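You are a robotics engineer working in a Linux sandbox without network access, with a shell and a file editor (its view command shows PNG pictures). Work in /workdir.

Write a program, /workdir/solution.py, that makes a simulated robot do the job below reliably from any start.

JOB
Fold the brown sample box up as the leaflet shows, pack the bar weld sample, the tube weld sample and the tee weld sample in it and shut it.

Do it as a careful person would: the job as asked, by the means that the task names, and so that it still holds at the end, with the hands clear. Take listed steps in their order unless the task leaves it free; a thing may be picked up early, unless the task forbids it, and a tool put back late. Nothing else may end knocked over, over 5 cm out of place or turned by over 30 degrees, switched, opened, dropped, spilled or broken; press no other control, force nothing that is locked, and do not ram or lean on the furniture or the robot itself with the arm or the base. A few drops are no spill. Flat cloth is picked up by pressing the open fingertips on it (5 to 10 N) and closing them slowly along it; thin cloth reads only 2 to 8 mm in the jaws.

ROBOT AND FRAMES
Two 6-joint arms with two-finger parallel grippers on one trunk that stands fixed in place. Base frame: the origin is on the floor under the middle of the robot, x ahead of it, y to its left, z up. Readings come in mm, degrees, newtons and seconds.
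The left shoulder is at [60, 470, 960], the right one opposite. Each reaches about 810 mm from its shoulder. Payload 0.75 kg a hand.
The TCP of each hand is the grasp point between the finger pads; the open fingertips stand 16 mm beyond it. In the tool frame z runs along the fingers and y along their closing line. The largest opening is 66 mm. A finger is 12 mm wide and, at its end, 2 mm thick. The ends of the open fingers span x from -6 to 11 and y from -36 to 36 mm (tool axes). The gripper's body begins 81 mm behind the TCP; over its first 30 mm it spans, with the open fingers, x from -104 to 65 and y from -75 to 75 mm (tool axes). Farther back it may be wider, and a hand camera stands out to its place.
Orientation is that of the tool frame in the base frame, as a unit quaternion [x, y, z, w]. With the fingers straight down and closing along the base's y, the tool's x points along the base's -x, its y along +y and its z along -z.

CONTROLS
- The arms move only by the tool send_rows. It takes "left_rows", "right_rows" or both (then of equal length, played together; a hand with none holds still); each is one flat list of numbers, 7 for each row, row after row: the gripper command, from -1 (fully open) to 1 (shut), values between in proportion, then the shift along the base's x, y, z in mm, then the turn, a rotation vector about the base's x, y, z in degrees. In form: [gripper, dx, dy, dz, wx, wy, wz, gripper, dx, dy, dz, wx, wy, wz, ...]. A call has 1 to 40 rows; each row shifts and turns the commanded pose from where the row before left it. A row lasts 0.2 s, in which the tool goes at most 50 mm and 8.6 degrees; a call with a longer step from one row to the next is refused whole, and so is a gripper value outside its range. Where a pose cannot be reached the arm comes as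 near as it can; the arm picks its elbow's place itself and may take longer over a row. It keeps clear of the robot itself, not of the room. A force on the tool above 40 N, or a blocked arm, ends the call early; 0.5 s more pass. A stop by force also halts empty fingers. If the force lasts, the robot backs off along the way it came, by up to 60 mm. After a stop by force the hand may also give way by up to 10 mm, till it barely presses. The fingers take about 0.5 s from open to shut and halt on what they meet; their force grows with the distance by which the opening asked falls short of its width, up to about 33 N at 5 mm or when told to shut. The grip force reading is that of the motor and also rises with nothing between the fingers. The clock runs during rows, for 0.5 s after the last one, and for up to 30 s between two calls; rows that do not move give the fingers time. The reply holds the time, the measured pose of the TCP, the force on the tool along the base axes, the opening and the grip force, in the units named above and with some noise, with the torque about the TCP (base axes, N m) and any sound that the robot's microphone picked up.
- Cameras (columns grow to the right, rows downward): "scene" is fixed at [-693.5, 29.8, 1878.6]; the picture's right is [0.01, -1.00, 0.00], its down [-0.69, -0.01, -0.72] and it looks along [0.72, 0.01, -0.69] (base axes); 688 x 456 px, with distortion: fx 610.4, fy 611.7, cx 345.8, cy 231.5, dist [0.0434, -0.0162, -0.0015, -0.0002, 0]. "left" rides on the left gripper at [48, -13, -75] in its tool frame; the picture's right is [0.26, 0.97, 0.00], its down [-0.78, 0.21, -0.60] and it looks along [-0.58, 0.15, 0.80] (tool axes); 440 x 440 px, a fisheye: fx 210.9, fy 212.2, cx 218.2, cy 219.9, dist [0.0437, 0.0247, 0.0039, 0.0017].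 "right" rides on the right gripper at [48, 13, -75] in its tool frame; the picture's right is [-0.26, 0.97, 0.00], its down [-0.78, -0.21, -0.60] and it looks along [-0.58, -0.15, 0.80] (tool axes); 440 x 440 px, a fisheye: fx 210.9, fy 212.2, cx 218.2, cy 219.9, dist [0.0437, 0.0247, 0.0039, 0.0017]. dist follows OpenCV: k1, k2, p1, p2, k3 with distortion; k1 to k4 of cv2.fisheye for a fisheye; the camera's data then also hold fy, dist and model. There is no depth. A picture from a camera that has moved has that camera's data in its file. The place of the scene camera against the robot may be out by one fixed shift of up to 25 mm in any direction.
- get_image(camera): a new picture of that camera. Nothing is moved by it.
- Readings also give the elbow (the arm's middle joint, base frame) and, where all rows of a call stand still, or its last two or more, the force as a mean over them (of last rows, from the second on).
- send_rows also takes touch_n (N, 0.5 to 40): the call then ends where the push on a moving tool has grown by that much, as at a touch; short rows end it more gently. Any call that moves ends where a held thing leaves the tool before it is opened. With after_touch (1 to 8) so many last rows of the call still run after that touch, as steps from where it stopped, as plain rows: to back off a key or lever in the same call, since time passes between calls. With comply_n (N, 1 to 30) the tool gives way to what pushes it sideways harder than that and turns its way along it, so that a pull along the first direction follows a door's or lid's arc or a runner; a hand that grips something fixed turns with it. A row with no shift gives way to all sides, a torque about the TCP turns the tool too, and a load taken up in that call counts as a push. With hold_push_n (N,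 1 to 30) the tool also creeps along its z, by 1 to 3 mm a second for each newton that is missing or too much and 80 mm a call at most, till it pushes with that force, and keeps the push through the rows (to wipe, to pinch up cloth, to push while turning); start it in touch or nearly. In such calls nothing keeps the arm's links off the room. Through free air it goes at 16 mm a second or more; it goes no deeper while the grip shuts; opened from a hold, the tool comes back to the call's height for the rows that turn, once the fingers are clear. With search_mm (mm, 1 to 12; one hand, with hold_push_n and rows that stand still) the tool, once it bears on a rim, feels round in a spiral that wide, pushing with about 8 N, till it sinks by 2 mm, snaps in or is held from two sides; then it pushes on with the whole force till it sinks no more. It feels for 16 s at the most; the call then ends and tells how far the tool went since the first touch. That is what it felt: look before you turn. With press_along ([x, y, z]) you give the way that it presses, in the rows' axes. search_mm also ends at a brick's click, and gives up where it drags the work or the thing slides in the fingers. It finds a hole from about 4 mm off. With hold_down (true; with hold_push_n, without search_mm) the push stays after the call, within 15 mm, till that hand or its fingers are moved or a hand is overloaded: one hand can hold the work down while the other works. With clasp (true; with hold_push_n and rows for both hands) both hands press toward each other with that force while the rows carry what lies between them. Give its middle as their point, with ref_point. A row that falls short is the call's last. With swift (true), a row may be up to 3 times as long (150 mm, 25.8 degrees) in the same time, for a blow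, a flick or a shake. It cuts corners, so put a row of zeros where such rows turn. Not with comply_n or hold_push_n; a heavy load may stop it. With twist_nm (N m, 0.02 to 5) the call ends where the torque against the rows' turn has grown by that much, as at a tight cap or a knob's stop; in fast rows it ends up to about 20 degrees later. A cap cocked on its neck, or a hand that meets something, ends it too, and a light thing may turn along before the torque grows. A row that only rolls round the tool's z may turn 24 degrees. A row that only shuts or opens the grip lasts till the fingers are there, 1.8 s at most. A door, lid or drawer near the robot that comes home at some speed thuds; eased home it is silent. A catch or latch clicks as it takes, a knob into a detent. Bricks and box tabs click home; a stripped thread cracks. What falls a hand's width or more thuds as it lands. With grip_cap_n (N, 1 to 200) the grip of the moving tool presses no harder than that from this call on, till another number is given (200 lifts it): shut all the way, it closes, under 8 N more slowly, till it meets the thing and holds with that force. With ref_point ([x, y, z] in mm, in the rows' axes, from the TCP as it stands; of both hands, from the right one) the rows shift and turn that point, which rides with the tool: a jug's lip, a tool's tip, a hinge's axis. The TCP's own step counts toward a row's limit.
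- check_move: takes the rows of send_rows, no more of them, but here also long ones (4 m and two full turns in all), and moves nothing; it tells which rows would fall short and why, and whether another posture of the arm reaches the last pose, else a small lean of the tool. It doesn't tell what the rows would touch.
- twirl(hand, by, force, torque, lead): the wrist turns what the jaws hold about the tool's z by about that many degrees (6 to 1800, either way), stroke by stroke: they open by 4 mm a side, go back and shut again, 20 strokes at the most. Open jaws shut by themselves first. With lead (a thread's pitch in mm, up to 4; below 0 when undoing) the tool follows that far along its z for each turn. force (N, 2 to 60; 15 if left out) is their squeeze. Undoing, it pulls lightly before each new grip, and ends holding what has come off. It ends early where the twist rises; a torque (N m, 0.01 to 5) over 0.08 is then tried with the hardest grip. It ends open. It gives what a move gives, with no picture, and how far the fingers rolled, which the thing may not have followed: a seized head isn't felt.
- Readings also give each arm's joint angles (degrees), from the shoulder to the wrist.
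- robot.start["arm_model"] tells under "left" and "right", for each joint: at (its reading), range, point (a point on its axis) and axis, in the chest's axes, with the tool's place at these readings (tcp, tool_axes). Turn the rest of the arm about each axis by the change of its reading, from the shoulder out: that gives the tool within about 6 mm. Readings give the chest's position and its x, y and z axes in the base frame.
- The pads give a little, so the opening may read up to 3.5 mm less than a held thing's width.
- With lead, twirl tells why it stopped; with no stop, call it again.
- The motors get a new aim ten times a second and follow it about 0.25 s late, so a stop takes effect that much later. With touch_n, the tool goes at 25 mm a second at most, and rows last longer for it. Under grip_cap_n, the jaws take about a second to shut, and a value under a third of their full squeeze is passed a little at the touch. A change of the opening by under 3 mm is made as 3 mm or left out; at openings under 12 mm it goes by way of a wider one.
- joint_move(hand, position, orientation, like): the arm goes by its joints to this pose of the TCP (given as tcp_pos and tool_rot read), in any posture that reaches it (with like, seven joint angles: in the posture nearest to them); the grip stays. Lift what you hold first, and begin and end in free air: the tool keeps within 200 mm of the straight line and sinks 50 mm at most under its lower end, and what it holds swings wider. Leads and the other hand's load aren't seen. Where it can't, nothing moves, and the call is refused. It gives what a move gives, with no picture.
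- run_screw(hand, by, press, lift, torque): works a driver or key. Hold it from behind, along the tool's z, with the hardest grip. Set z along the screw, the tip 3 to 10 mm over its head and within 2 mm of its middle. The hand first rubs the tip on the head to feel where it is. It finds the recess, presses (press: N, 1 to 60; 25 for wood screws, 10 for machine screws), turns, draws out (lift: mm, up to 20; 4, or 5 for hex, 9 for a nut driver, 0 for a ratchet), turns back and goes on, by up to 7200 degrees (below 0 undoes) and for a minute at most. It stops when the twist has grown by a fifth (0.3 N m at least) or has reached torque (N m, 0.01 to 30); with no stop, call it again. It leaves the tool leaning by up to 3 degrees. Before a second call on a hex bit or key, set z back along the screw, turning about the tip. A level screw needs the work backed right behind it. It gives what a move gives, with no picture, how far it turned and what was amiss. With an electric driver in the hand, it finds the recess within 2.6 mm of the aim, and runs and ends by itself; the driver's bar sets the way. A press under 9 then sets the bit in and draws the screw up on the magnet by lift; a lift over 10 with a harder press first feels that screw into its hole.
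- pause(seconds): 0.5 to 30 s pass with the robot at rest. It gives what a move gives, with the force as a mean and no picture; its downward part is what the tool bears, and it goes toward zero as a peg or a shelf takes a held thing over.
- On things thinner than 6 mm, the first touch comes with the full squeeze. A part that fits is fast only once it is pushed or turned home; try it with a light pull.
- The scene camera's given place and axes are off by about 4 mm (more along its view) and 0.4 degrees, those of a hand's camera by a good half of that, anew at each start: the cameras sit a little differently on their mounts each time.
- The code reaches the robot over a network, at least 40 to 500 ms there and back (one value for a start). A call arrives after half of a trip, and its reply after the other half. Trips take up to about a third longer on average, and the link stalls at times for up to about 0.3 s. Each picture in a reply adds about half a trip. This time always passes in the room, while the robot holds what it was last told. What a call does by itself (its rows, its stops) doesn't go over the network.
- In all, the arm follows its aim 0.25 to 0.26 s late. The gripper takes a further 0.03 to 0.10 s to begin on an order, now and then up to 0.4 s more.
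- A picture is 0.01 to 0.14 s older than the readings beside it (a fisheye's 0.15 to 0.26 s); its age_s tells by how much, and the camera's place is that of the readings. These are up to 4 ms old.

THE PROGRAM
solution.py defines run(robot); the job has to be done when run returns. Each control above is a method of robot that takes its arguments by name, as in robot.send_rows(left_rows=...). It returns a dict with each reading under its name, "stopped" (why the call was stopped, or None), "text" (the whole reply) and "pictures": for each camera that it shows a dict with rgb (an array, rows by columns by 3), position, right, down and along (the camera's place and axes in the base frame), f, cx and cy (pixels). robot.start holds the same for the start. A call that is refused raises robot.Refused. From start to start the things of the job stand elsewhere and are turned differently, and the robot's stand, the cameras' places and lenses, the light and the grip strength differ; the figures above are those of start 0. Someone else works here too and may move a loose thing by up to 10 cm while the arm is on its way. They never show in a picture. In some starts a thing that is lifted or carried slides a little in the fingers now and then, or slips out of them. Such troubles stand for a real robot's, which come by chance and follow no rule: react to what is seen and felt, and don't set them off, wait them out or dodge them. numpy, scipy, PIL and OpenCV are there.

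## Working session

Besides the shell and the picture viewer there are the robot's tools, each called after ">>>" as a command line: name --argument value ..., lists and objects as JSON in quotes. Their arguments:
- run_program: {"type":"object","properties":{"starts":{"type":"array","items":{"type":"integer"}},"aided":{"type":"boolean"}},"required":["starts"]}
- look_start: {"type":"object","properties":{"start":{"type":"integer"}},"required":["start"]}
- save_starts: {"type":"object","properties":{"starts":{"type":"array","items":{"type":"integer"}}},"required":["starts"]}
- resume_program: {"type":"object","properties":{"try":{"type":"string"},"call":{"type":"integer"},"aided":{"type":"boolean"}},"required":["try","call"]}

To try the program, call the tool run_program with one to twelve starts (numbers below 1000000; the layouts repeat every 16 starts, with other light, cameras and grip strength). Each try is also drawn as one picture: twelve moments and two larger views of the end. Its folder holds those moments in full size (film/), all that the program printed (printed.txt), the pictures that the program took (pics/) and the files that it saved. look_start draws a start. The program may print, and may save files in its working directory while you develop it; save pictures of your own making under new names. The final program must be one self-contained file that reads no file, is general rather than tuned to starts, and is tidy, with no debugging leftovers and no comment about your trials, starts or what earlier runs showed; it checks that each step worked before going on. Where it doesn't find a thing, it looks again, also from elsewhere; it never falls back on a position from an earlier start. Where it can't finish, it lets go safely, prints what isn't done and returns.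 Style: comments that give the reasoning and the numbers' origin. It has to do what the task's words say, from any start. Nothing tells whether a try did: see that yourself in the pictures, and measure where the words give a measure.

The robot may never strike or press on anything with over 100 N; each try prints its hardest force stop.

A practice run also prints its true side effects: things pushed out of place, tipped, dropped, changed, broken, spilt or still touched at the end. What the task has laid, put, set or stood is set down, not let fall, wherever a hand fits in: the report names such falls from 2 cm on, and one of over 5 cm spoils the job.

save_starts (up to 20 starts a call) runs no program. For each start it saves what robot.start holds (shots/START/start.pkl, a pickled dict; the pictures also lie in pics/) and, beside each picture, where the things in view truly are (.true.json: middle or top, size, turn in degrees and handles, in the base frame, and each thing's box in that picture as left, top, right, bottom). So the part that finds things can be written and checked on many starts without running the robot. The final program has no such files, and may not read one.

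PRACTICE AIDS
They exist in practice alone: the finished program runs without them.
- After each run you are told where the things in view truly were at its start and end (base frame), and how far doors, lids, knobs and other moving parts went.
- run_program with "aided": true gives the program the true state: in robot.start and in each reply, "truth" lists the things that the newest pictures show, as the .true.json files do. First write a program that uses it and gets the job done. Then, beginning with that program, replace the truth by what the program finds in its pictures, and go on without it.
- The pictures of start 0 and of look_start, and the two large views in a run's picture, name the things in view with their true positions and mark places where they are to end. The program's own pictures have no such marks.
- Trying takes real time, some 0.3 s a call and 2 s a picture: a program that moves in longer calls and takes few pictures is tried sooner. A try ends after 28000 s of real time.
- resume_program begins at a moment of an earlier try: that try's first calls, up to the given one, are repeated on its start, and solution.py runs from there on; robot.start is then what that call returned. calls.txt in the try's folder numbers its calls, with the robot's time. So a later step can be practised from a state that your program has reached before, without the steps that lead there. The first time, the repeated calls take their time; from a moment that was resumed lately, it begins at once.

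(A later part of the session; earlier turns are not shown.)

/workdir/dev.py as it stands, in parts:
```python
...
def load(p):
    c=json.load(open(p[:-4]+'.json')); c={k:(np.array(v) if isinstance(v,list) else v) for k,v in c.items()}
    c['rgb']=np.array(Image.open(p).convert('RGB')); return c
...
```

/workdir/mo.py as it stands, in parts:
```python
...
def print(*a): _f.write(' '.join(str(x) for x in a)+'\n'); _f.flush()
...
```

```bash
cd /workdir; cat mo.py; cat lib.py; cat exp.py; cat solution.py; cat fake.py; cat o; cat sheet.py; cat dev.py
```

```text
import numpy as np, pickle, glob
from scipy.spatial.transform import Rotation as Rot
from kin import *
np.set_printoptions(suppress=True,precision=1,linewidth=200)
A=lambda *a: np.array(a,float)
rad=np.radians; deg=np.degrees
cos=lambda a:np.cos(rad(a)); sin=lambda a:np.sin(rad(a))
def unit(v): v=np.asarray(v,float); return v/np.linalg.norm(v)
def frame(z,y):
    z=unit(z); y=np.asarray(y,float); y=unit(y-z*(y@z)); return np.column_stack([np.cross(y,z),y,z])
def rv(ax,a): return Rot.from_rotvec(unit(ax)*a,degrees=True).as_matrix()
def rz(a): return rv([0,0,1],a)
def rvec(R): return Rot.from_matrix(R).as_rotvec(degrees=True)
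X,Y,Z=np.eye(3); DOWN=np.diag([-1.,1,-1]); O=np.zeros(3)
_f=open('out.txt','w')
def print(*a): _f.write(' '.join(str(x) for x in a)+'\n'); _f.flush()
D0=rad([.28,0,.15,.22,.05,.3]); D1=rad([0,.09,.06,0,.1,0]); SAG=rad([0,.11,.17,0,.06,0])
KP=A(80,240,220,50,55,20); TIP=A(2,0,16)
OFFS={'left':rad([.65,-.34,.38,-1.53,-.71,-.46]),'right':rad([.97,.02,.1,-2.31,-1.49,-1.93])}
def okq(q): return q is not None and q[2]>rad(36) and q[1]<rad(69) and abs(q[5])<rad(174) and abs(q[3])<rad(174) and q[4]<rad(124)
class Hand:
    """frames are (tip centre, rotation, gap, force)"""
    def __init__(s,b,h):
        s.b=b; s.h=h; s.offs=OFFS[h]; s.lead=np.zeros(6); s.bias=np.zeros(6); s.g=66; s.F=O
        s.sync(np.array(b.last[h+'_tcp_pos'])+[0,0,10],DOWN)
    def sync(s,p,R):
        s.b.call('joint_move',hand=s.h,position=p.tolist(),orientation=Rot.from_matrix(R).as_quat().tolist()); s.cmd=(p,R); s.q=s.qm(); s.lead=np.zeros(6)
    def read(s): r=s.b.last; return np.array(r[s.h+'_tcp_pos']),Rot.from_quat(r[s.h+'_tool_rot']).as_matrix()
    def qm(s): q=ik(s.h,*s.read()); return (qread(s.h,s.b.last) if q is None else q)+s.offs
    def pose(s,q=None): p,R=fk(s.h,s.qm() if q is None else q); return p+R@TIP,R
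    def aimed(s): return s.pose(s.q)
    @property
    def gap(s): return s.b.last[s.h+'_finger_gap']
    def ik(s,p,R): return ik(s.h,p-R@TIP,R)
    def row(s,q,dq=None):
        h=s.h; g=grav(h,q); s.lead=np.clip(s.lead+(q-s.q if dq is None else dq)/rad(.1),-1,1); s.q=q
        p,R,ax,P=fk(h,q,True); tau=np.cross(ax,(p+R@TIP-P)/1000)@s.F
        if getattr(s,'firm',False): s.lead=np.clip(tau/KP/rad(.1),-1,1)
        p,R=fk(h,q-s.offs-SAG*g+s.lead*(D0+D1*abs(g))+s.bias+tau/KP); d=np.r_[p-s.cmd[0],rvec(R@s.cmd[1].T)]; s.cmd=(p,R)
        n=int(max(1,np.ceil(np.linalg.norm(d[:3])/49),np.ceil(np.linalg.norm(d[3:])/8.5)))
        return [[np.clip(1-s.g/33,-1,1),*(d/n)]]*n
    def rows(s,frames,step=25,astep=6,n=1):
        out=[]
        for w in frames:
            p0,R0=s.aimed(); g0,F0=s.g,s.F; p,R,g,F=[*w,None,None,None][:4]
            R=R0 if R is None else R; g=g0 if g is None else g; F=O if F is None else F; p=p0 if p is None else p
            v=rvec(R@R0.T); m=int(max(n,np.ceil(np.linalg.norm(p-p0)/step),np.ceil(np.linalg.norm(v)/astep)))
            for t in np.arange(1,m+1)/m:
                q=s.ik(p0+(p-p0)*t,Rot.from_rotvec(v*t,degrees=True).as_matrix()@R0)
                if not okq(q): raise RuntimeError(f'unreachable {s.h} {p0+(p-p0)*t} {None if q is None else deg(q)}')
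                s.F=F0+(F-F0)*t; s.g=0 if g==0 else (max(g0,s.gap if g0==0 else 0)*(1-t)+g*t); out+=s.row(q)
        return out
    def send(s,rows,still=0,tag='',**kw):
        rows=rows+[[np.clip(1-s.g/33,-1,1),0,0,0,0,0,0]]*still
        for i in range(0,len(rows),40):
            r=s.b.call('send_rows',**{s.h+'_rows':[float(x) for q in rows[i:i+40] for x in q]},**kw)
            if 'out of reach' in r['text']: s.lost=True; print('SHORT',[l[:150] for l in r['text'].split('\n') if 'out of reach' in l])
            if r['stopped']: print('STOP',r['stopped'][:70]); s.cmd=s.read(); s.q=s.qm(); s.F=O; s.lost=True; break
        (p,R),(t,Rt)=s.aimed(),s.pose(); Rb=s.b.box()[1]
        if tag is not None: print(s.b.n,s.h[0],tag,'err',(t-p)@Rb,f'{np.linalg.norm(rvec(Rt@R.T)):.0f}d F',np.round(np.array(r[s.h+'_wrist_force'])@Rb).astype(int),'gap',s.gap,*[l for l in r['text'].split('\n') if 'click' in l or 'heard' in l or 'sound' in l],'|',s.b.angles())
        s.b.save(); return not r['stopped']
    def play(s,frames,step=25,astep=6,n=1,still=0,tag='',**kw): return s.send(s.rows(frames,step,astep,n),still,tag,**kw)
    def fix(s,tol=.8,tag=None):
        for i in range(2):
            e=s.q-s.qm()
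            if np.linalg.norm(jac(s.h,s.q,16)[:3]@e)<tol: break
            s.bias=s.bias+e*.8; s.send(s.row(s.q,e*.5),1,tag)
    def fly(s,p,R,g=None,height=870,tag=None):
        """up, across by the joints, and down"""
        s.bias=np.zeros(6); p0,R0=s.aimed(); out=s.rows([(A(*p0[:2],max(p0[2],height)),R0)],40); s.F=O
        if getattr(s,'lost',False): s.send(out,0,None); out=[]; s.sync(*s.read()); s.lost=False
        if g is not None: s.g=g
        q0=s.q; q1=s.ik(A(*p[:2],max(p[2],height)),R)
        if not okq(q1): raise RuntimeError(f'unreachable fly {s.h} {p} {None if q1 is None else deg(q1)}')
        L=[fk(s.h,q0+(q1-q0)*t) for t in np.linspace(0,1,11)]
        n=int(np.ceil(10*max(max(np.linalg.norm(u[0]-v[0])/45,np.linalg.norm(rvec(u[1]@v[1].T))/7.8) for u,v in zip(L,L[1:]))))
        for t in np.arange(1,n+1)/n: out+=s.row(q0+(q1-q0)*t)
        return s.send(out+s.rows([(p,R)],35),0,tag,grip_cap_n=200)
    def turn(s,frames):
        """the half turn of the hand about its axis (+1 or -1) that keeps all frames in reach with least spin"""
        best=None
        for sg in (1,-1):
            Q=[s.ik(p,R*[sg,sg,1]) for p,R in frames]
            if all(okq(q) for q in Q) and all(abs(a[5]-b[5])<2.5 for a,b in zip(Q,Q[1:])):
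                c=max(abs(q[5]) for q in Q)
                if best is None or c<best[0]: best=(c,sg)
        if best is None: raise RuntimeError(f'no reach {s.h} {[(p,None if s.ik(p,R) is None else deg(s.ik(p,R))) for p,R in frames]}')
        return best[1]
class Bot:
    def __init__(s,robot):
        s.r=robot; s.last=robot.start; s.T={}; s.n=0; s.H={}; s.note(robot.start); s.L=Hand(s,'left'); s.R=Hand(s,'right'); s.save()
    def __getstate__(s): return {k:(v if k!='last' else {a:b for a,b in v.items() if a!='pictures'}) for k,v in s.__dict__.items() if k not in ('r','H')}
    @staticmethod
    def resume(robot,run,n):
        H=pickle.load(open(glob.glob(f'/workdir/runs/{run}*/hist.pkl')[0],'rb')); H={k:v for k,v in H.items() if k<=n}
        s=pickle.loads(H[max(H)]); s.r=robot; s.H=H; s.n=n; s.last={**s.last,**robot.start}; s.note(robot.start); return s
    def save(s): s.H[s.n]=pickle.dumps(s); pickle.dump(s.H,open('hist.pkl','wb'))
    def call(s,f,**kw):
        r=getattr(s.r,f)(**kw); s.n+=1; s.note(r)
        if f!='get_image': s.last=r
        return r
    def note(s,r):
        for t in r.get('truth') or []: s.T[t['name'].replace('brown sample box ','').replace('brown sample ','')]=t
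    def angles(s):
        ab=lambda n:''.join(w[0] for w in n.split()) if ' ' in n else n
        b=s.T['box']; v={ab(n):round(t['now']) for n,t in s.T.items() if 'now' in t}; old=getattr(s,'shown',{}); s.shown=v
        return f"{int(b['centre'][0])},{int(b['centre'][1])},{b['yaw']:.0f}"+(f" t{b['tilt']} z{b['centre'][2]}" if b['tilt'] or b['centre'][2]>743 else '')+' '+' '.join(f'{k}={a}' for k,a in v.items() if a!=old.get(k,0))
    def box(s):
        b=s.T['box']; R=rz(b['yaw']); o=A(*b['centre'][:2],740); return (lambda *p:o+R@A(*p)),R
    def pic(s,c): r=s.call('get_image',camera=c); s.save(); print(s.n,'PIC',c,s.angles())
    def wait(s,t): s.call('pause',seconds=t); s.save()
import numpy as np, json, pickle, glob
from scipy.spatial.transform import Rotation as Rot
from kin import *
np.set_printoptions(suppress=True,precision=1,linewidth=200)
A=lambda *a: np.array(a,float)
rad=np.radians; deg=np.degrees
def unit(v): v=np.asarray(v,float); return v/np.linalg.norm(v)
def frame(z,y):
    z=unit(z); y=np.asarray(y,float); y=unit(y-z*(y@z)); return np.column_stack([np.cross(y,z),y,z])
def rv(ax,a): return Rot.from_rotvec(unit(ax)*a,degrees=True).as_matrix()
def rz(a): return rv([0,0,1],a)
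def rvec(R): return Rot.from_matrix(R).as_rotvec(degrees=True)
X,Y,Z=np.eye(3)
DOWN=np.diag([-1.,1,-1])
_f=open('out.txt','w')
def print(*a): _f.write(' '.join(str(x) for x in a)+'\n'); _f.flush()
D0=rad([.28,0,.15,.22,.05,.3]); D1=rad([0,.09,.06,0,.1,0]); SAG=rad([0,.11,.17,0,.06,0])
KP=A(80,240,220,50,55,20)
OFFS={1:{'left':rad([.65,-.34,.38,-1.53,-.71,-.46]),'right':rad([.97,.02,.1,-2.31,-1.49,-1.93])}}
class Arm:
    def __init__(s,h,offs): s.h=h; s.offs=offs; s.lead=np.zeros(6); s.bias=np.zeros(6); s.gap=66; s.F=np.zeros(3); s.flip=False
class Bot:
    def __init__(s,robot,start=1,resume=None):
        s.r=robot; s.last=robot.start; s.T={}; s.n=0; s.H={}; s.L=[]; s.P=[]
        if resume:
            H=pickle.load(open(glob.glob(f'/workdir/runs/{resume[0]}*/hist.pkl')[0],'rb')); s.H={n:v for n,v in H.items() if n<=resume[1]}
            s.a,s.T,last=pickle.loads(s.H[max(s.H)]); s.n=resume[1]; s.last={**last,**s.last}; s.note(robot.start); return
        s.note(robot.start); s.a={h:Arm(h,OFFS[start][h] if start in OFFS else np.zeros(6)) for h in SH}
        for h,a in s.a.items():
            p=np.array(s.last[h+'_tcp_pos'])+[0,0,10]; a.cmd=(p,DOWN)
            s.last=robot.joint_move(hand=h,position=p.tolist(),orientation=[0,1,0,0]); s.n+=1; a.q=s.q(h); a.lead=np.zeros(6)
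        s.save()
    def save(s):
        s.H[s.n]=pickle.dumps((s.a,s.T,{k:v for k,v in s.last.items() if k!='pictures'})); pickle.dump(s.H,open('hist.pkl','wb')); pickle.dump((s.r.start,s.L,s.P),open('log.pkl','wb'))
    def note(s,r):
        for t in r.get('truth') or []: s.T[t['name'].replace('brown sample box ','').replace('brown sample ','')]=t
    def q(s,h):
        q=ik(h,np.array(s.last[h+'_tcp_pos']),Rot.from_quat(s.last[h+'_tool_rot']).as_matrix(),s.a[h].flip); return (qread(h,s.last) if q is None else q)+s.a[h].offs
    def pose(s,h,pt=(0,0,16)): p,R=fk(h,s.q(h)); return p+R@pt,R
    def angles(s):
        ab=lambda n:''.join(w[0] for w in n.split()) if ' ' in n else n
        b=s.T['box']; return f"box {[int(v) for v in b['centre']]} {b['yaw']:.0f} t{b['tilt']} "+' '.join(f"{ab(n)}={t['now']:.0f}" for n,t in s.T.items() if 'now' in t and abs(t['now'])>0.5)
    def box(s):
        b=s.T['box']; R=rz(b['yaw']); o=A(*b['centre'][:2],740); return (lambda *p:o+R@A(*p)),R
    def pic(s,c):
        r=s.r.get_image(camera=c); s.n+=1; s.note(r); s.P.append((s.n,c,r['pictures'][c],{k:v for k,v in s.last.items() if k!='pictures'},dict(s.T))); s.save(); print(s.n,'PIC',c,s.angles()); return r['pictures'][c]
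    def rows(s,h,wps,pt=(0,0,16),step=25,astep=5,gap=None,F=None):
        """wps: (point position, rotation[, gap[, force]]); pt: the tool point that follows them"""
        a=s.a[h]; pt=np.array(pt,float); out=[]
        if gap is not None: a.gap=gap
        for w in wps:
            p0,R0=fk(h,a.q); p0=p0+R0@pt; p,R=np.array(w[0],float),(R0 if w[1] is None else w[1]); g0=a.gap; F0=a.F
            g1=w[2] if len(w)>2 and w[2] is not None else g0; F1=np.array(w[3] if len(w)>3 else (F if F is not None else [0,0,0]),float)
            v=rvec(R@R0.T); n=int(max(1,np.ceil(np.linalg.norm(p-p0)/step),np.ceil(np.linalg.norm(v)/astep)))
            for t in np.arange(1,n+1)/n:
                Rt=Rot.from_rotvec(v*t,degrees=True).as_matrix()@R0; pp=p0+(p-p0)*t; q=ik(h,pp-Rt@pt,Rt,a.flip)
                if q is None or q[1]>rad(70) or abs(q[5])>rad(175) or abs(q[3])>rad(175) or q[4]>rad(126): raise RuntimeError(f'unreachable {h} {pp} {None if q is None else deg(q)}')
                a.F=F0+(F1-F0)*t; a.gap=g0+(g1-g0)*t; out+=s.aim(a,q,pt)
        return out
    def aim(s,a,q,pt,dq=None):
        h=a.h; g=grav(h,q); a.lead=np.clip(a.lead+(q-a.q if dq is None else dq)/rad(.1),-1,1); a.q=q
        _,R,ax,P=fk(h,q,True); tau=np.cross(ax,(_+R@pt-P)/1000)@a.F
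        p,R=fk(h,q-a.offs-SAG*g+a.lead*(D0+D1*abs(g))+a.bias+tau/KP); d=np.r_[p-a.cmd[0],rvec(R@a.cmd[1].T)]; a.cmd=(p,R)
        n=int(max(1,np.ceil(np.linalg.norm(d[:3])/49),np.ceil(np.linalg.norm(d[3:])/8.5)))
        return [[np.clip(1-a.gap/33,-1,1),*(d/n)]]*n
    def send(s,rows,still=1,**kw):
        n=max(len(v) for v in rows.values())+still
        rows={h:v+[[np.clip(1-s.a[h].gap/33,-1,1),0,0,0,0,0,0]]*(n-len(v)) for h,v in rows.items()}
        for i in range(0,n,40):
            r=s.r.send_rows(**{h+'_rows':[float(x) for q in v[i:i+40] for x in q] for h,v in rows.items()},**kw); s.n+=1; s.last=r; s.note(r)
            s.L.append((s.n,{h:np.array(v[i:i+40]) for h,v in rows.items()},kw,{k:v for k,v in r.items() if k!='truth'},{h:(a.cmd,a.q) for h,a in s.a.items()}))
            if r['stopped']: print('STOP',r['stopped']); break
        return r
    def say(s,h,pt):
        p,R=fk(h,s.a[h].q); t,Rt=s.pose(h,pt); r=s.last
        print(s.n,h[0],'aim',p+R@pt,'err',t-p-R@pt,rvec(Rt@R.T),'F',r.get(h+'_mean force',r[h+'_wrist_force']),'gap',r[h+'_finger_gap'],*[f'{k}={v}' for k,v in r.items() if 'sound' in k or 'heard' in k or 'micro' in k],'|',s.angles()); s.save()
    def path(s,h,wps,pt=(0,0,16),step=25,astep=5,gap=None,F=None,still=1,fix=0,**kw):
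        r=s.send({h:s.rows(h,wps,pt,step,astep,gap,F)},still,**kw); a=s.a[h]
        for i in range(fix):
            e=a.q-s.q(h)
            if np.linalg.norm(jac(h,a.q,16)[:3]@e)<.8: break
            a.bias=a.bias+e*.8; r=s.send({h:s.aim(a,a.q,np.array(pt,float),e*.5)})
        s.say(h,np.array(pt,float)); return r
    def go(s,h,t,R=None,**kw): return s.path(h,[(t,R)],**kw)
    def slow(s,h,t,R=None,n=10,pt=(0,0,16),F=None,gap=None,still=1,**kw):
        a=s.a[h]; c0=a.cmd; g0=a.gap; s.rows(h,[(t,R,gap)],pt,999,999,None,F); d=np.r_[a.cmd[0]-c0[0],rvec(a.cmd[1]@c0[1].T)]/n
        r=s.send({h:[[np.clip(1-(g0+(a.gap-g0)*(i+1)/n)/33,-1,1),*d] for i in range(n)]},still,**kw); s.say(h,np.array(pt,float)); return r
    def jrows(s,h,q1,swift=1):
        a=s.a[h]; q0=a.q.copy(); p0,R0=fk(h,q0); L=[fk(h,q0+(q1-q0)*t) for t in np.linspace(0,1,11)]
        n=int(np.ceil(10*max(max(np.linalg.norm(u[0]-v[0])/45,np.linalg.norm(rvec(u[1]@v[1].T))/7.8) for u,v in zip(L,L[1:])))); out=[]; a.F=np.zeros(3)
        for t in np.arange(1,n+1)/n: out+=s.aim(a,q0+(q1-q0)*t,np.zeros(3))
        return out
def okq(q): return q is not None and q[1]<rad(68) and abs(q[5])<rad(172) and abs(q[3])<rad(172) and q[4]<rad(122)
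exec(open('/workdir/src/1_geometry.py').read())
import pickle
def run(robot):
    out=open('out.txt','w'); log=[]
    def P(*a): print(*a,file=out,flush=True)
    DOWN=np.diag([-1.,1,-1]); cur={}
    for h,y in (('left',440),('right',-440)):
        p=vec(330,y,1030); robot.joint_move(hand=h,position=p.tolist(),orientation=Rotation.from_matrix(DOWN).as_quat().tolist()); cur[h]=(p+DOWN@TIP,DOWN)
    def path(h,frames,n=12):
        q0=inverse(h,*cur[h]); q1=inverse(h,*frames[0]); fr=[forward(h,q0+(q1-q0)*t)[:2] for t in steps(n)]+list(frames[1:]); return fr
    def rows(h,fr,g):
        o=[]; p0,R0=cur[h]
        for p,R in fr: o+=[1-g/33,*((p-R@TIP)-(p0-R0@TIP)),*rotation_vector(R@R0.T)]; p0,R0=p,R
        return [float(v) for v in o]
    def ask(**kw):
        try: t=robot.check_move(**kw)['text']
        except robot.Refused as e: t='REFUSED '+str(e)
        return t
    k=0
    for y in (300,60):
      for az,lean in ((0,0),(180,25),(180,45),(90,45),(-90,45),(135,45)):
        for spin in (0,90,180,-90):
          for z in (743,775):
            d=vec(cos(az),sin(az),0); R=turn(np.cross(Z,d),lean)@turn(Z,spin)@DOWN
            xs=np.arange(440,170,-10); fr=[(vec(440,y,z+120),R)]+[(vec(x,y,z),R) for x in xs]
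            m=joint_margin(inverse('left',np.array([f[0] for f in fr]),np.array([R]*len(fr))))
            if m[1:8].min()<-15: continue
            t=ask(left_rows=rows('left',path('left',fr),66)); log.append(('plat',y,az,lean,spin,z,R,xs,m,t))
            if k<3: P(t[:700]); k+=1
    for box in ((380,200,5),(420,170,25),(380,100,-15)):
      B=turn(Z,box[2]); o=vec(box[0],box[1],740); W=lambda p,R:(o+B@p,B@R)
      for rs in (1,-1):
        for ls in (1,-1):
          for azr in (0,-25,25):
            for kind in ('pinch+push','pinch+top','hold+push'):
                n=-Y; ax=np.cross(n,Z); R0=tool_axes(-Z,n)
                Rr=turn(Z,azr)@turn(ax,-60 if 'top' in kind else -65)@R0*[rs,rs,1]
                pr=vec(-50,-81.5+(24 if 'top' in kind else 3),53 if 'top' in kind else 41)
                if 'hold' in kind: Rl=tool_axes(vec(0,-.45,-1),Y)*[ls,ls,1]; pl=vec(20,15,3); gl=0
                else: Rl=turn(ax,7)@R0*[ls,ls,1]; pl=vec(62,-75,15); gl=20
                fl=[W(pl+Z*150,Rl)]+[W(pl,Rl)]*17
                sh=np.arange(-60,81,10.) if 'pinch' in kind else np.arange(-60,81,10.)
                fr=[W(pr+vec(-60,-90,60),Rr)]*2+[W(pr+vec(-60,-60,0),Rr)]+[W(pr+vec(s,0,0),Rr) for s in sh]
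                ml=joint_margin(inverse('left',*fl[-1])); mr=joint_margin(inverse('right',np.array([f[0] for f in fr]),np.array([f[1] for f in fr])))
                if ml<-10 or mr[9]<-10: continue
                t=ask(left_rows=rows('left',path('left',fl),gl),right_rows=rows('right',path('right',fr),0 if 'top' in kind else 29))
                log.append(('arms',box,rs,ls,azr,kind,ml,mr,t))
                if k<5: P(t[:700]); k+=1
    pickle.dump(log,open('probe.pkl','wb')); P(len(log))
import sys,traceback; sys.path.insert(0,'/workdir')
def run(robot):
    try:
        import exp; exp.run(robot)
    except Exception: open('out.txt','a').write(traceback.format_exc()[-900:])
"""Kinematic stand-in for dry runs (dev only)."""
import numpy as np, pickle, glob
from scipy.spatial.transform import Rotation as Rot
class Fake:
    def __init__(s): s.start={}; s.s=None
    def get(s):
        return {'stopped':None,'text':'',**s.s}
    def init(s):
        import mo,gc
        if s.s is None:
            s.b=[o for o in gc.get_objects() if isinstance(o,mo.Bot)][0]; s.s={k:v for k,v in s.b.last.items() if k not in('truth','text','stopped')}
    def upd(s):
        import kin
        for h in (s.b.L,s.b.R):
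            p,R=kin.fk(h.h,h.q-h.offs); s.s[h.h+'_tcp_pos']=p; s.s[h.h+'_tool_rot']=Rot.from_matrix(R).as_quat(); s.s[h.h+'_finger_gap']=max(h.g,2.2)
    def send_rows(s,**kw): s.init(); s.upd(); return s.get()
    def joint_move(s,**kw): s.init(); return s.get()
    def pause(s,**kw): s.init(); return s.get()
    get_image=pause
if __name__=='__main__':
    import os,sys,traceback; os.makedirs('/tmp/dry',exist_ok=True); os.chdir('/tmp/dry'); sys.path.insert(0,'/workdir')
    import exp
    try: exp.run(Fake()); print('dry ok')
    except Exception: print(traceback.format_exc()[-600:])
#!/bin/bash
d=$(ls -dt /workdir/runs/$1*/ | head -1); cat $d/out.txt | sed -e 's/\[ */[/g; s/  */ /g; s/\. /.0 /g'
import sys,glob
from PIL import Image, ImageDraw
run=sys.argv[1]; keys=sys.argv[2].split(','); cols=int(sys.argv[3]) if len(sys.argv)>3 else 4; sc=float(sys.argv[4]) if len(sys.argv)>4 else 1
d=sorted(glob.glob(f'/workdir/runs/{run.strip(".")}*'))[-1]
fs=[]
allp=sorted(glob.glob(d+'/pics/*.png'))
for k in keys:
    if k.startswith('i'): fs.append(allp[int(k[1:])])
    elif k.startswith('f'): fs+=sorted(glob.glob(f'{d}/film/{int(k[1:]):02d}_*.png'))
    elif ':' in k: a,b=k.split(':'); fs+=[f for f in allp if int(a)<=int(f.split('/')[-1].split('_')[0])<=int(b)]
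    else: fs+=sorted(glob.glob(f'{d}/pics/{int(k):03d}_*.png'))
ims=[]
for f in fs:
    im=Image.open(f).convert('RGB'); im=im.resize((int(im.width*sc),int(im.height*sc)),Image.LANCZOS); ImageDraw.Draw(im).text((3,3),f.split('/')[-1],fill=(255,255,0)); ims.append(im)
rows=[ims[i:i+cols] for i in range(0,len(ims),cols)]
W=max(sum(i.width for i in r) for r in rows); H=sum(max(i.height for i in r) for r in rows)
o=Image.new('RGB',(W,H)); y=0
for r in rows:
    x=0
    for i in r: o.paste(i,(x,y)); x+=i.width
    y+=max(i.height for i in r)
o.save('/workdir/v/a.png'); print(o.size)
"""Development helpers (not used by the final program)."""
import numpy as np, cv2, json, pickle
from PIL import Image
def load(p):
    c=json.load(open(p[:-4]+'.json')); c={k:(np.array(v) if isinstance(v,list) else v) for k,v in c.items()}
    c['rgb']=np.array(Image.open(p).convert('RGB')); return c
def project(c,P):
    P=np.asarray(P,float); d=P-c['position']
    x,y,z=d@c['right'],d@c['down'],d@c['along']; k=c['dist']
    if c['model']=='fisheye':
        r=np.hypot(x,y)+1e-9; t=np.arctan2(r,z); t2=t*t
        s=t*(1+t2*(k[0]+t2*(k[1]+t2*(k[2]+t2*k[3]))))/r; u,v=x*s,y*s
    else:
        a,b=x/z,y/z; r2=a*a+b*b; s=1+r2*(k[0]+r2*(k[1]+r2*k[4]))
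        u=a*s+2*k[2]*a*b+k[3]*(r2+2*a*a); v=b*s+k[2]*(r2+2*b*b)+2*k[3]*a*b
    return np.stack([u*c['f']+c['cx'],v*c['fy']+c['cy']],-1)
def ortho(c,o,ex,ey,w,h,res):
    U,V=np.meshgrid((np.arange(int(w/res))+.5)*res-w/2,h/2-(np.arange(int(h/res))+.5)*res)
    P=np.array(o)+U[...,None]*np.array(ex)+V[...,None]*np.array(ey)
    m=project(c,P).astype(np.float32)
    return cv2.remap(c['rgb'],m[...,0],m[...,1],cv2.INTER_CUBIC)
```

```bash
cd /workdir; ls runs; ls old; ls runs/047*; ls runs/047*/pics | head -20; cat runs/040*/out.txt | cut -c1-260 | tail -40; ls shots/1 shots/1/pics
```

```text
002_start2
003_start1
004_start1
005_start1
006_start1
007_start1
008_start1
009_start1
010_start1
011_start1
012_start1
013_start1
014_start1
015_start1
016_start1
017_start10
017_start13
017_start3
017_start4
017_start5
017_start7
018_start1
019_start1
020_start1
021_start1
022_start1
023_start1
024_start1
025_start1
026_start1
027_start1
028_start1
029_start1
030_start1
031_start1
032_start1
033_start1
034_start1
035_start1
036_start1
037_start1
038_start1
039_start1
040_start1
041_start1
042_start1
043_start1
044_start1
045_start1
046_start1
047_start1
048_start1
calls.txt
film
film.png
hist.pkl
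out.txt
pics
printed.txt
solution.py
686_scene.json
686_scene.png
701_left.json
701_left.png
704_left.json
704_left.png
708_left.json
708_left.png
713_scene.json
713_scene.png
715_left.json
715_left.png
717_scene.json
717_scene.png
312 r fix err [-0.3  2.  11.2] 1d F [1 1 2] gap 0.0 | 379,247,9 ls=88 wt=58 iw=121 rs=88
313 r fix err [-0.1  0.4  1.7] 0d F [-11 -11   6] gap 0.0 | 379,247,9 
314 r on err [0.8 0.5 3. ] 0d F [-7 -8  7] gap 0.0 | 379,247,9 
315 l cap8 err [2.2 0.9 5.6] 1d F [ 5 -5  0] gap 9.5 | 379,248,9 fw=90 wt=59 iw=120
316 r F8 err [-1.1 -1.8 -0.8] 0d F [-1 -1  9] gap 0.0 | 379,248,9 wt=60 rlw=0
59.7 119.7 90.5
317 r F14 err [-1.2 -1.9 -1. ] 0d F [ 1  1 14] gap 0.0 | 379,248,9 iw=119
60.0 119.4 90.5
318 r F20 err [-1.2 -2.  -1.1] 1d F [12 10 17] gap 0.0 | 378,248,9 
60.5 119.0 90.5
319 r F25 err [-1.5 -2.8 -1.2] 1d F [ 7  6 22] gap 0.0 | 378,248,9 t1 z742.0 wt=62 iw=118 bw=-1
61.5 118.1 90.5
320 r F29 err [-1.7 -2.8 -1.3] 1d F [12  9 27] gap 0.0 | 378,248,9 t1 z742.0 
61.9 117.7 90.4
321 r F33 err [-1.9 -3.  -1.7] 1d F [19 16 26] gap 0.0 | 377,248,9 t1 z742.0 wt=66 iw=114
65.7 114.1 90.2
322 PIC left 377,248,9 t1 z742.0 
323 PIC right 377,248,9 t1 z742.0 
377,248,10 t1 z742.0 wt=72 iw=109
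325 l 16 err [0.3 1.6 5.1] 0d F [ 3 -3  0] gap 17.1 heard: click, click | 376,247,10 t2 z744.0 ls=89 wt=86 iw=94 bw=-2 rs=89 lid=-1
326 PIC left 376,247,10 t2 z744.0 
327 r up err [ 0.8 -0.9 -9.3] 1d F [-1  1 -4] gap 0.0 | 374,245,10 fw=89 bw=0 lid=0
328 PIC scene 374,245,10 
shots/1:
pics
start.pkl

shots/1/pics:
000_left.json
000_left.png
000_left.true.json
000_right.json
000_right.png
000_right.true.json
000_scene.json
000_scene.png
000_scene.true.json
```

```bash
cd /workdir; for r in 036 037 038 039; do echo == $r; ./o $r | cut -c1-170 | tail -32; done
```

```text
== 036
292 l hold err [-1.3 2.5 0.5] 0d F [-2 4 30] gap 0.0 | 376,247,9 
[54.8 63.0 62.0 92.4 39.2 -25.5]
297 r push err [1.1 -2.6 -0.1] 0d F [-11 -14 6] gap 65.8 | 376,247,9 lfe=88 fw=82 wt=3 iw=80 rfe=88
298 r over err [0.4 0.2 1.9] 0d F [1 -1 5] gap 29.4 | 376,247,9 lfe=90 fw=89 iw=89 rfe=90
299 r press err [0.5 -2.0 -3.2] 1d F [1 3 16] gap 31.1 | 376,247,9 lfe=89 fw=88 wt=7 iw=109 rfe=89
300 l unload err [-0.8 3.1 -1.9] 0d F [5 -3 -7] gap 0.0 | 376,247,9 iw=110 rs=83
305 l down err [2.0 0.7 2.3] 0d F [-6 7 8] gap 0.0 | 377,246,9 t1 z743.0 ls=84 lfe=90 fw=90 wt=10 iw=122 bw=-1 rs=84 rfe=90
306 l in err [4.2 -1.9 5.8] 1d F [-5 10 9] gap 0.0 | 385,239,4 t1 z743.0 ls=86 wt=22 rs=86
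307 l in2 err [4.7 -2.3 6.4] 1d F [-4 8 7] gap 0.0 | 388,237,2 t3 z745.0 wt=28 iw=125
308 PIC left 388,237,2 t3 z745.0 
309 r F20 err [1.6 -4.1 -4.8] 1d F [-5 -11 26] gap 32.8 | 389,237,2 t3 z746.0 ls=87 wt=29 rs=87
310 r F26 err [1.6 -3.8 -5.4] 1d F [-2 -5 29] gap 33.6 | 389,237,2 t3 z745.0 wt=32
311 PIC left 389,237,2 t3 z745.0 
312 PIC scene 389,237,2 t3 z745.0 
== 037
[-1.0 -0.0 0.]
302 l above err [-1.9 0.1 -3.3] 0d F [-7 8 1] gap 49.8 | 376,247,9 iw=111
STOP stopped in row 12 (left hand): the held thing left the tool; the comma
305 l down err [0.0 0.0 0.] 0d F [1 -1 2] gap 31.4 | 377,245,9 t1 z743.0 ls=86 lfe=90 fw=90 wt=20 iw=123 bw=-2 rs=86 rfe=90
306 l in err [-0.0 0.5 3.9] 0d F [0 -1 6] gap 22.4 | 378,245,9 t1 z743.0 ls=87 wt=31 iw=125 bw=-1 rs=87
307 l squeeze err [0.9 -1.6 5.6] 1d F [8 -10 -5] gap 13.4 | 379,244,8 fw=91 wt=47 iw=124 bw=0
308 PIC left 379,244,9 wt=48
309 r F14 err [0.5 0.5 -1.3] 1d F [1 0 0] gap 29.1 | 378,245,9 ls=88 wt=57 iw=122 rs=88
310 r F20 err [0.0 -0.1 -2.1] 1d F [2 4 4] gap 30.2 | 377,245,10 wt=59 iw=121
311 r F26 err [-0.2 -0.6 -2.4] 1d F [9 11 8] gap 30.8 | 377,245,10 fw=90 iw=120
312 r F32 err [-1.1 -2.0 -2.9] 1d F [4 8 14] gap 31.6 | 376,244,10 
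313 PIC left 376,244,10 
314 l cap8 err [-0.6 -2.3 5.8] 1d F [3 -7 -5] gap 9.5 | 376,244,10 wt=60 iw=119
315 l 16 err [-0.1 -2.4 5.6] 1d F [2 -3 0] gap 16.8 | 376,243,9 wt=61 iw=111
316 PIC left 376,243,9 
317 PIC scene 376,243,9 rlw=0
== 038
315 r F38 err [-1.1 -3.1 -4.0 ] 1d F [8 10 20] gap 32.5 | 376,244,10 t1 z742.0 wt=61 bw=-1 rlw=0
60.6 118.9 90.5
316 r F44 err [-1.2 -3.6 -4.4] 1d F [14 16 24] gap 33.3 | 375,243,10 t1 z743.0 iw=118
61.2 118.3 90.5
317 r F50 err [-1.3 -4.7 -5.2] 2d F [13 16 28] gap 34.4 | 374,243,10 t1 z743.0 wt=64 iw=116
63.7 116.0 90.3
STOP stopped in row 5 (right hand): the force on the tool passed its limit 
318 r F56 err [0.0 0.0 0.] 0d F [-4 -3 1] gap 45.1 | 374,243,10 wt=67 iw=113 bw=0
319 PIC left 374,243,10 wt=66 iw=114
375,243,10 wt=65 iw=115
321 l 16 err [-1.8 -2.5 5.9] 1d F [0 0 0] gap 14.3 | 374,240,10 wt=51 iw=121
322 PIC left 374,240,10 
323 PIC scene 374,240,10 
== 039
312 r fix err [-0.4 1.7 10.7] 1d F [1 2 3] gap 0.0 | 380,247,9 ls=88 wt=58 iw=121 rs=88
313 r fix err [2.2 -0.6 1.5] 0d F [-11 -10 5] gap 0.0 | 380,247,9 
314 r on err [3.0 -0.4 3.3] 1d F [-7 -7 6] gap 0.0 | 380,247,9 
315 l cap8 err [1.8 1.2 5.7] 1d F [3 -3 0] gap 9.5 | 379,249,9 fw=90 wt=59 iw=120
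316 r F8 err [1.2 -2.8 -1.6] 0d F [4 3 8] gap 0.0 | 379,249,9 rlw=0
59.3 120.0 90.5
317 r F14 err [1.3 -2.9 -1.9] 1d F [4 0 14] gap 0.0 | 379,249,9 wt=60
59.7 119.7 90.5
318 r F20 err [1.2 -3.0 -2.0 ] 1d F [7 6 18] gap 0.0 | 379,249,9 
59.9 119.5 90.5
319 r F25 err [0.6 -3.8 -2.4] 1d F [10 7 21] gap 0.0 | 379,249,9 iw=119
60.1 119.3 90.5
320 r F29 err [0.5 -3.8 -2.5] 1d F [8 4 25] gap 0.0 | 378,249,9 
60.3 119.2 90.5
321 PIC left 378,249,9 
378,249,9 
323 l 16 err [1.1 3.0 4.7] 0d F [3 -3 1] gap 17.1 | 378,249,9 wt=58 iw=113
324 PIC left 378,249,9 
325 PIC scene 378,249,9 
```

```bash
cd /workdir; for r in 044 047; do echo == $r; ./o $r | cut -c1-150 | tail -75; done; python3 -c "
import pickle
s=pickle.load(open('shots/1/start.pkl','rb'))
print({k:(v if k not in('pictures','arm_model','text') else '...') for k,v in s.items()}); print(s['text'][:300]); print({k:v for k,v in s['pictures']['left'].items() if k!='rgb'})"
```

```text
== 044
510 l carry err [0.3 -0.5 -0.3] 0d F [5 -8 -3] gap 1.7 | 391,128,0 
511 l leave err [1.0 -0.9 -2.8] 1d F [0 0 -6] gap 13.7 | 391,129,-1 
512 PIC scene 391,129,-1 
518 l roll err [-0.5 0.8 -1.0 ] 1d F [-1 0 13] gap 1.7 | 391,132,0 rlw=132
519 l push err [-1.1 1.4 -0.9] 0d F [-1 0 0] gap 16.8 | 390,132,0 rlw=147
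held 390,132,0 
521 l back err [-0.9 0.1 0.1] 0d F [-1 -1 -5] gap 24.1 | 387,129,3 rlw=84
522 PIC scene 387,129,3 
526 l grip err [0.3 -0.0 -0.2] 0d F [5 -12 -1] gap 1.7 | 385,129,2 
527 l tilt 30 err [-0.7 0.1 0.7] 1d F [4 -9 0] gap 1.7 | 383,139,2 t29 z783.0 bw=28 lid=2
528 l tilt 60 err [-1.7 1.1 0.2] 1d F [5 -7 -2] gap 1.7 | 381,169,1 t59 z812.0 lbe=87 bw=58 rbe=87 lid=1
529 l tilt 92 err [-1.0 -0.9 1.1] 1d F [2 -2 9] gap 1.7 | 379,210,1 t91 z823.0 lbe=90 bw=91 rbe=90 lid=0
530 PIC scene 379,211,1 t91 z824.0 lid=1
held 379,211,2 t91 z824.0 
532 l down err [-1.4 1.4 1.3] 0d F [-5 11 5] gap 1.7 | 384,131,3 t1 z742.0 ls=90 lbe=86 bw=38 rbe=84 lid=0
534 l leave err [-0.1 0.6 -0.5] 0d F [-6 15 2] gap 15.7 | 384,131,3 rbe=85 lid=-1
536 PIC scene 384,131,3 
== 047
610 r hold err [-0.7 -1.3 -0.7] 1d F [-6 -10 25] gap 0.0 | 385,197,0 fw=91 rfe=91
615 l lid 90 err [-0.1 0.6 0.8] 0d F [-9 6 -2] gap 66.1 | 385,197,0 wt=85 lbe=89 rbe=89 lid=6
616 l lid 115 err [1.0 3.8 2.5] 1d F [-9 9 -1] gap 66.1 | 385,197,0 lbe=90 lid=22
617 l lid 142 err [1.4 1.2 1.5] 1d F [-11 14 1] gap 66.1 | 385,197,0 lid=51 rlw=86
618 r off err [4.1 1.3 -1.9] 0d F [7 10 -7] gap 0.0 | 385,197,0 fw=89 wt=84 rfe=90 rbe=90
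620 l 152 err [0.8 2.0 1.8] 1d F [-11 13 1] gap 66.1 | 385,197,0 bw=90 lid=61 rlw=87
621 PIC left 385,197,0 
622 l guide err [0.3 -2.4 3.2] 1d F [14 -16 -2] gap 38.1 | 386,197,0 lid=66 lf=92
623 l enter err [0.7 -2.5 1.1] 1d F [-11 12 3] gap 31.1 | 385,197,0 lid=78 lf=96
624 PIC left 385,197,0 
625 l free err [2.8 1.4 1.9] 1d F [10 -11 -3] gap 60.2 | 385,198,0 lid=81
626 l press err [-0.5 3.6 -4.8] 1d F [9 -9 0] gap 65.8 | 385,198,0 lid=92 rlw=88 lf=88
627 l press err [-0.4 4.3 -4.8] 1d F [4 -4 4] gap 65.5 | 385,198,0 lid=93
628 PIC left 385,198,0 
held 385,198,0 ls=90 rs=90 lf=87
630 l up err [2.6 2.6 0.6] 1d F [0 0 -6] gap 66.1 | 384,199,0 bw=87 rbe=89 lid=92
632 PIC scene 384,199,0 
634 PIC left 384,199,0 lbe=89
636 PIC scene 384,199,0 
{'stopped': None, 'text': '...', 'time': 0.0, 'left_tcp_pos': [288.2, 16.3, 1039.7], 'left_tool_rot': [0.003, 1.0, 0.01, -0.005], 'left_wrist_force': [0.2, 0.8, -0.9], 'left_torque': [-0.01, -0.01, 0.02], 'left_finger_gap': 66.1, 'left_finger_force': 0.1, 'left_joint angles': [63.3, 34.7, 0.0, 42.4, 0.1, 104.2, 63.0], 'left_elbow': [159.0, 274.2, 1173.2], 'right_tcp_pos': [369.8, -275.2, 1022.4], 'right_tool_rot': [-0.001, 1.0, -0.005, -0.009], 'right_wrist_force': [-0.8, -0.2, 0.3], 'right_torque': [-0.02, 0.01, 0.01], 'right_finger_gap': 66.1, 'right_finger_force': 0.1, 'right_joint angles': [32.2, 2.4, 0.0, 94.3, 0.0, 84.5, 32.0], 'right_elbow': [121.0, -432.1, 1257.2], 'chest position': [0.1, 0.1, 960.2], 'chest axes': [[1.0, -0.0002, 0.0], [0.0002, 1.0, 0.0], [0.0, 0.0, 1.0]], 'pictures': '...', 'arm_model': '...'}
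time: 0.0
left_tcp_pos: [288.2, 16.3, 1039.7]
left_tool_rot: [0.003, 1.0, 0.01, -0.005]
left_wrist_force: [0.2, 0.8, -0.9]
left_torque: [-0.01, -0.01, 0.02]
left_finger_gap: 66.1
left_finger_force: 0.1
left_joint angles: [63.3, 34.7, 0.0, 42.4, 0.1, 104.2, 63.0]
left_elbow: [159.0, 274.2, 1173.2]
ri
{'position': array([ 241.8,    2.7, 1114.6]), 'right': array([-0.2512,  0.9677,  0.0223]), 'down': array([0.7825, 0.1894, 0.5931]), 'along': array([ 0.5697,  0.1664, -0.8048]), 'f': 210.9, 'cx': 218.2, 'cy': 219.9, 'fy': 212.2, 'dist': array([0.0437, 0.0247, 0.0039, 0.0017]), 'model': 'fisheye', 'age_s': 0.235}
```

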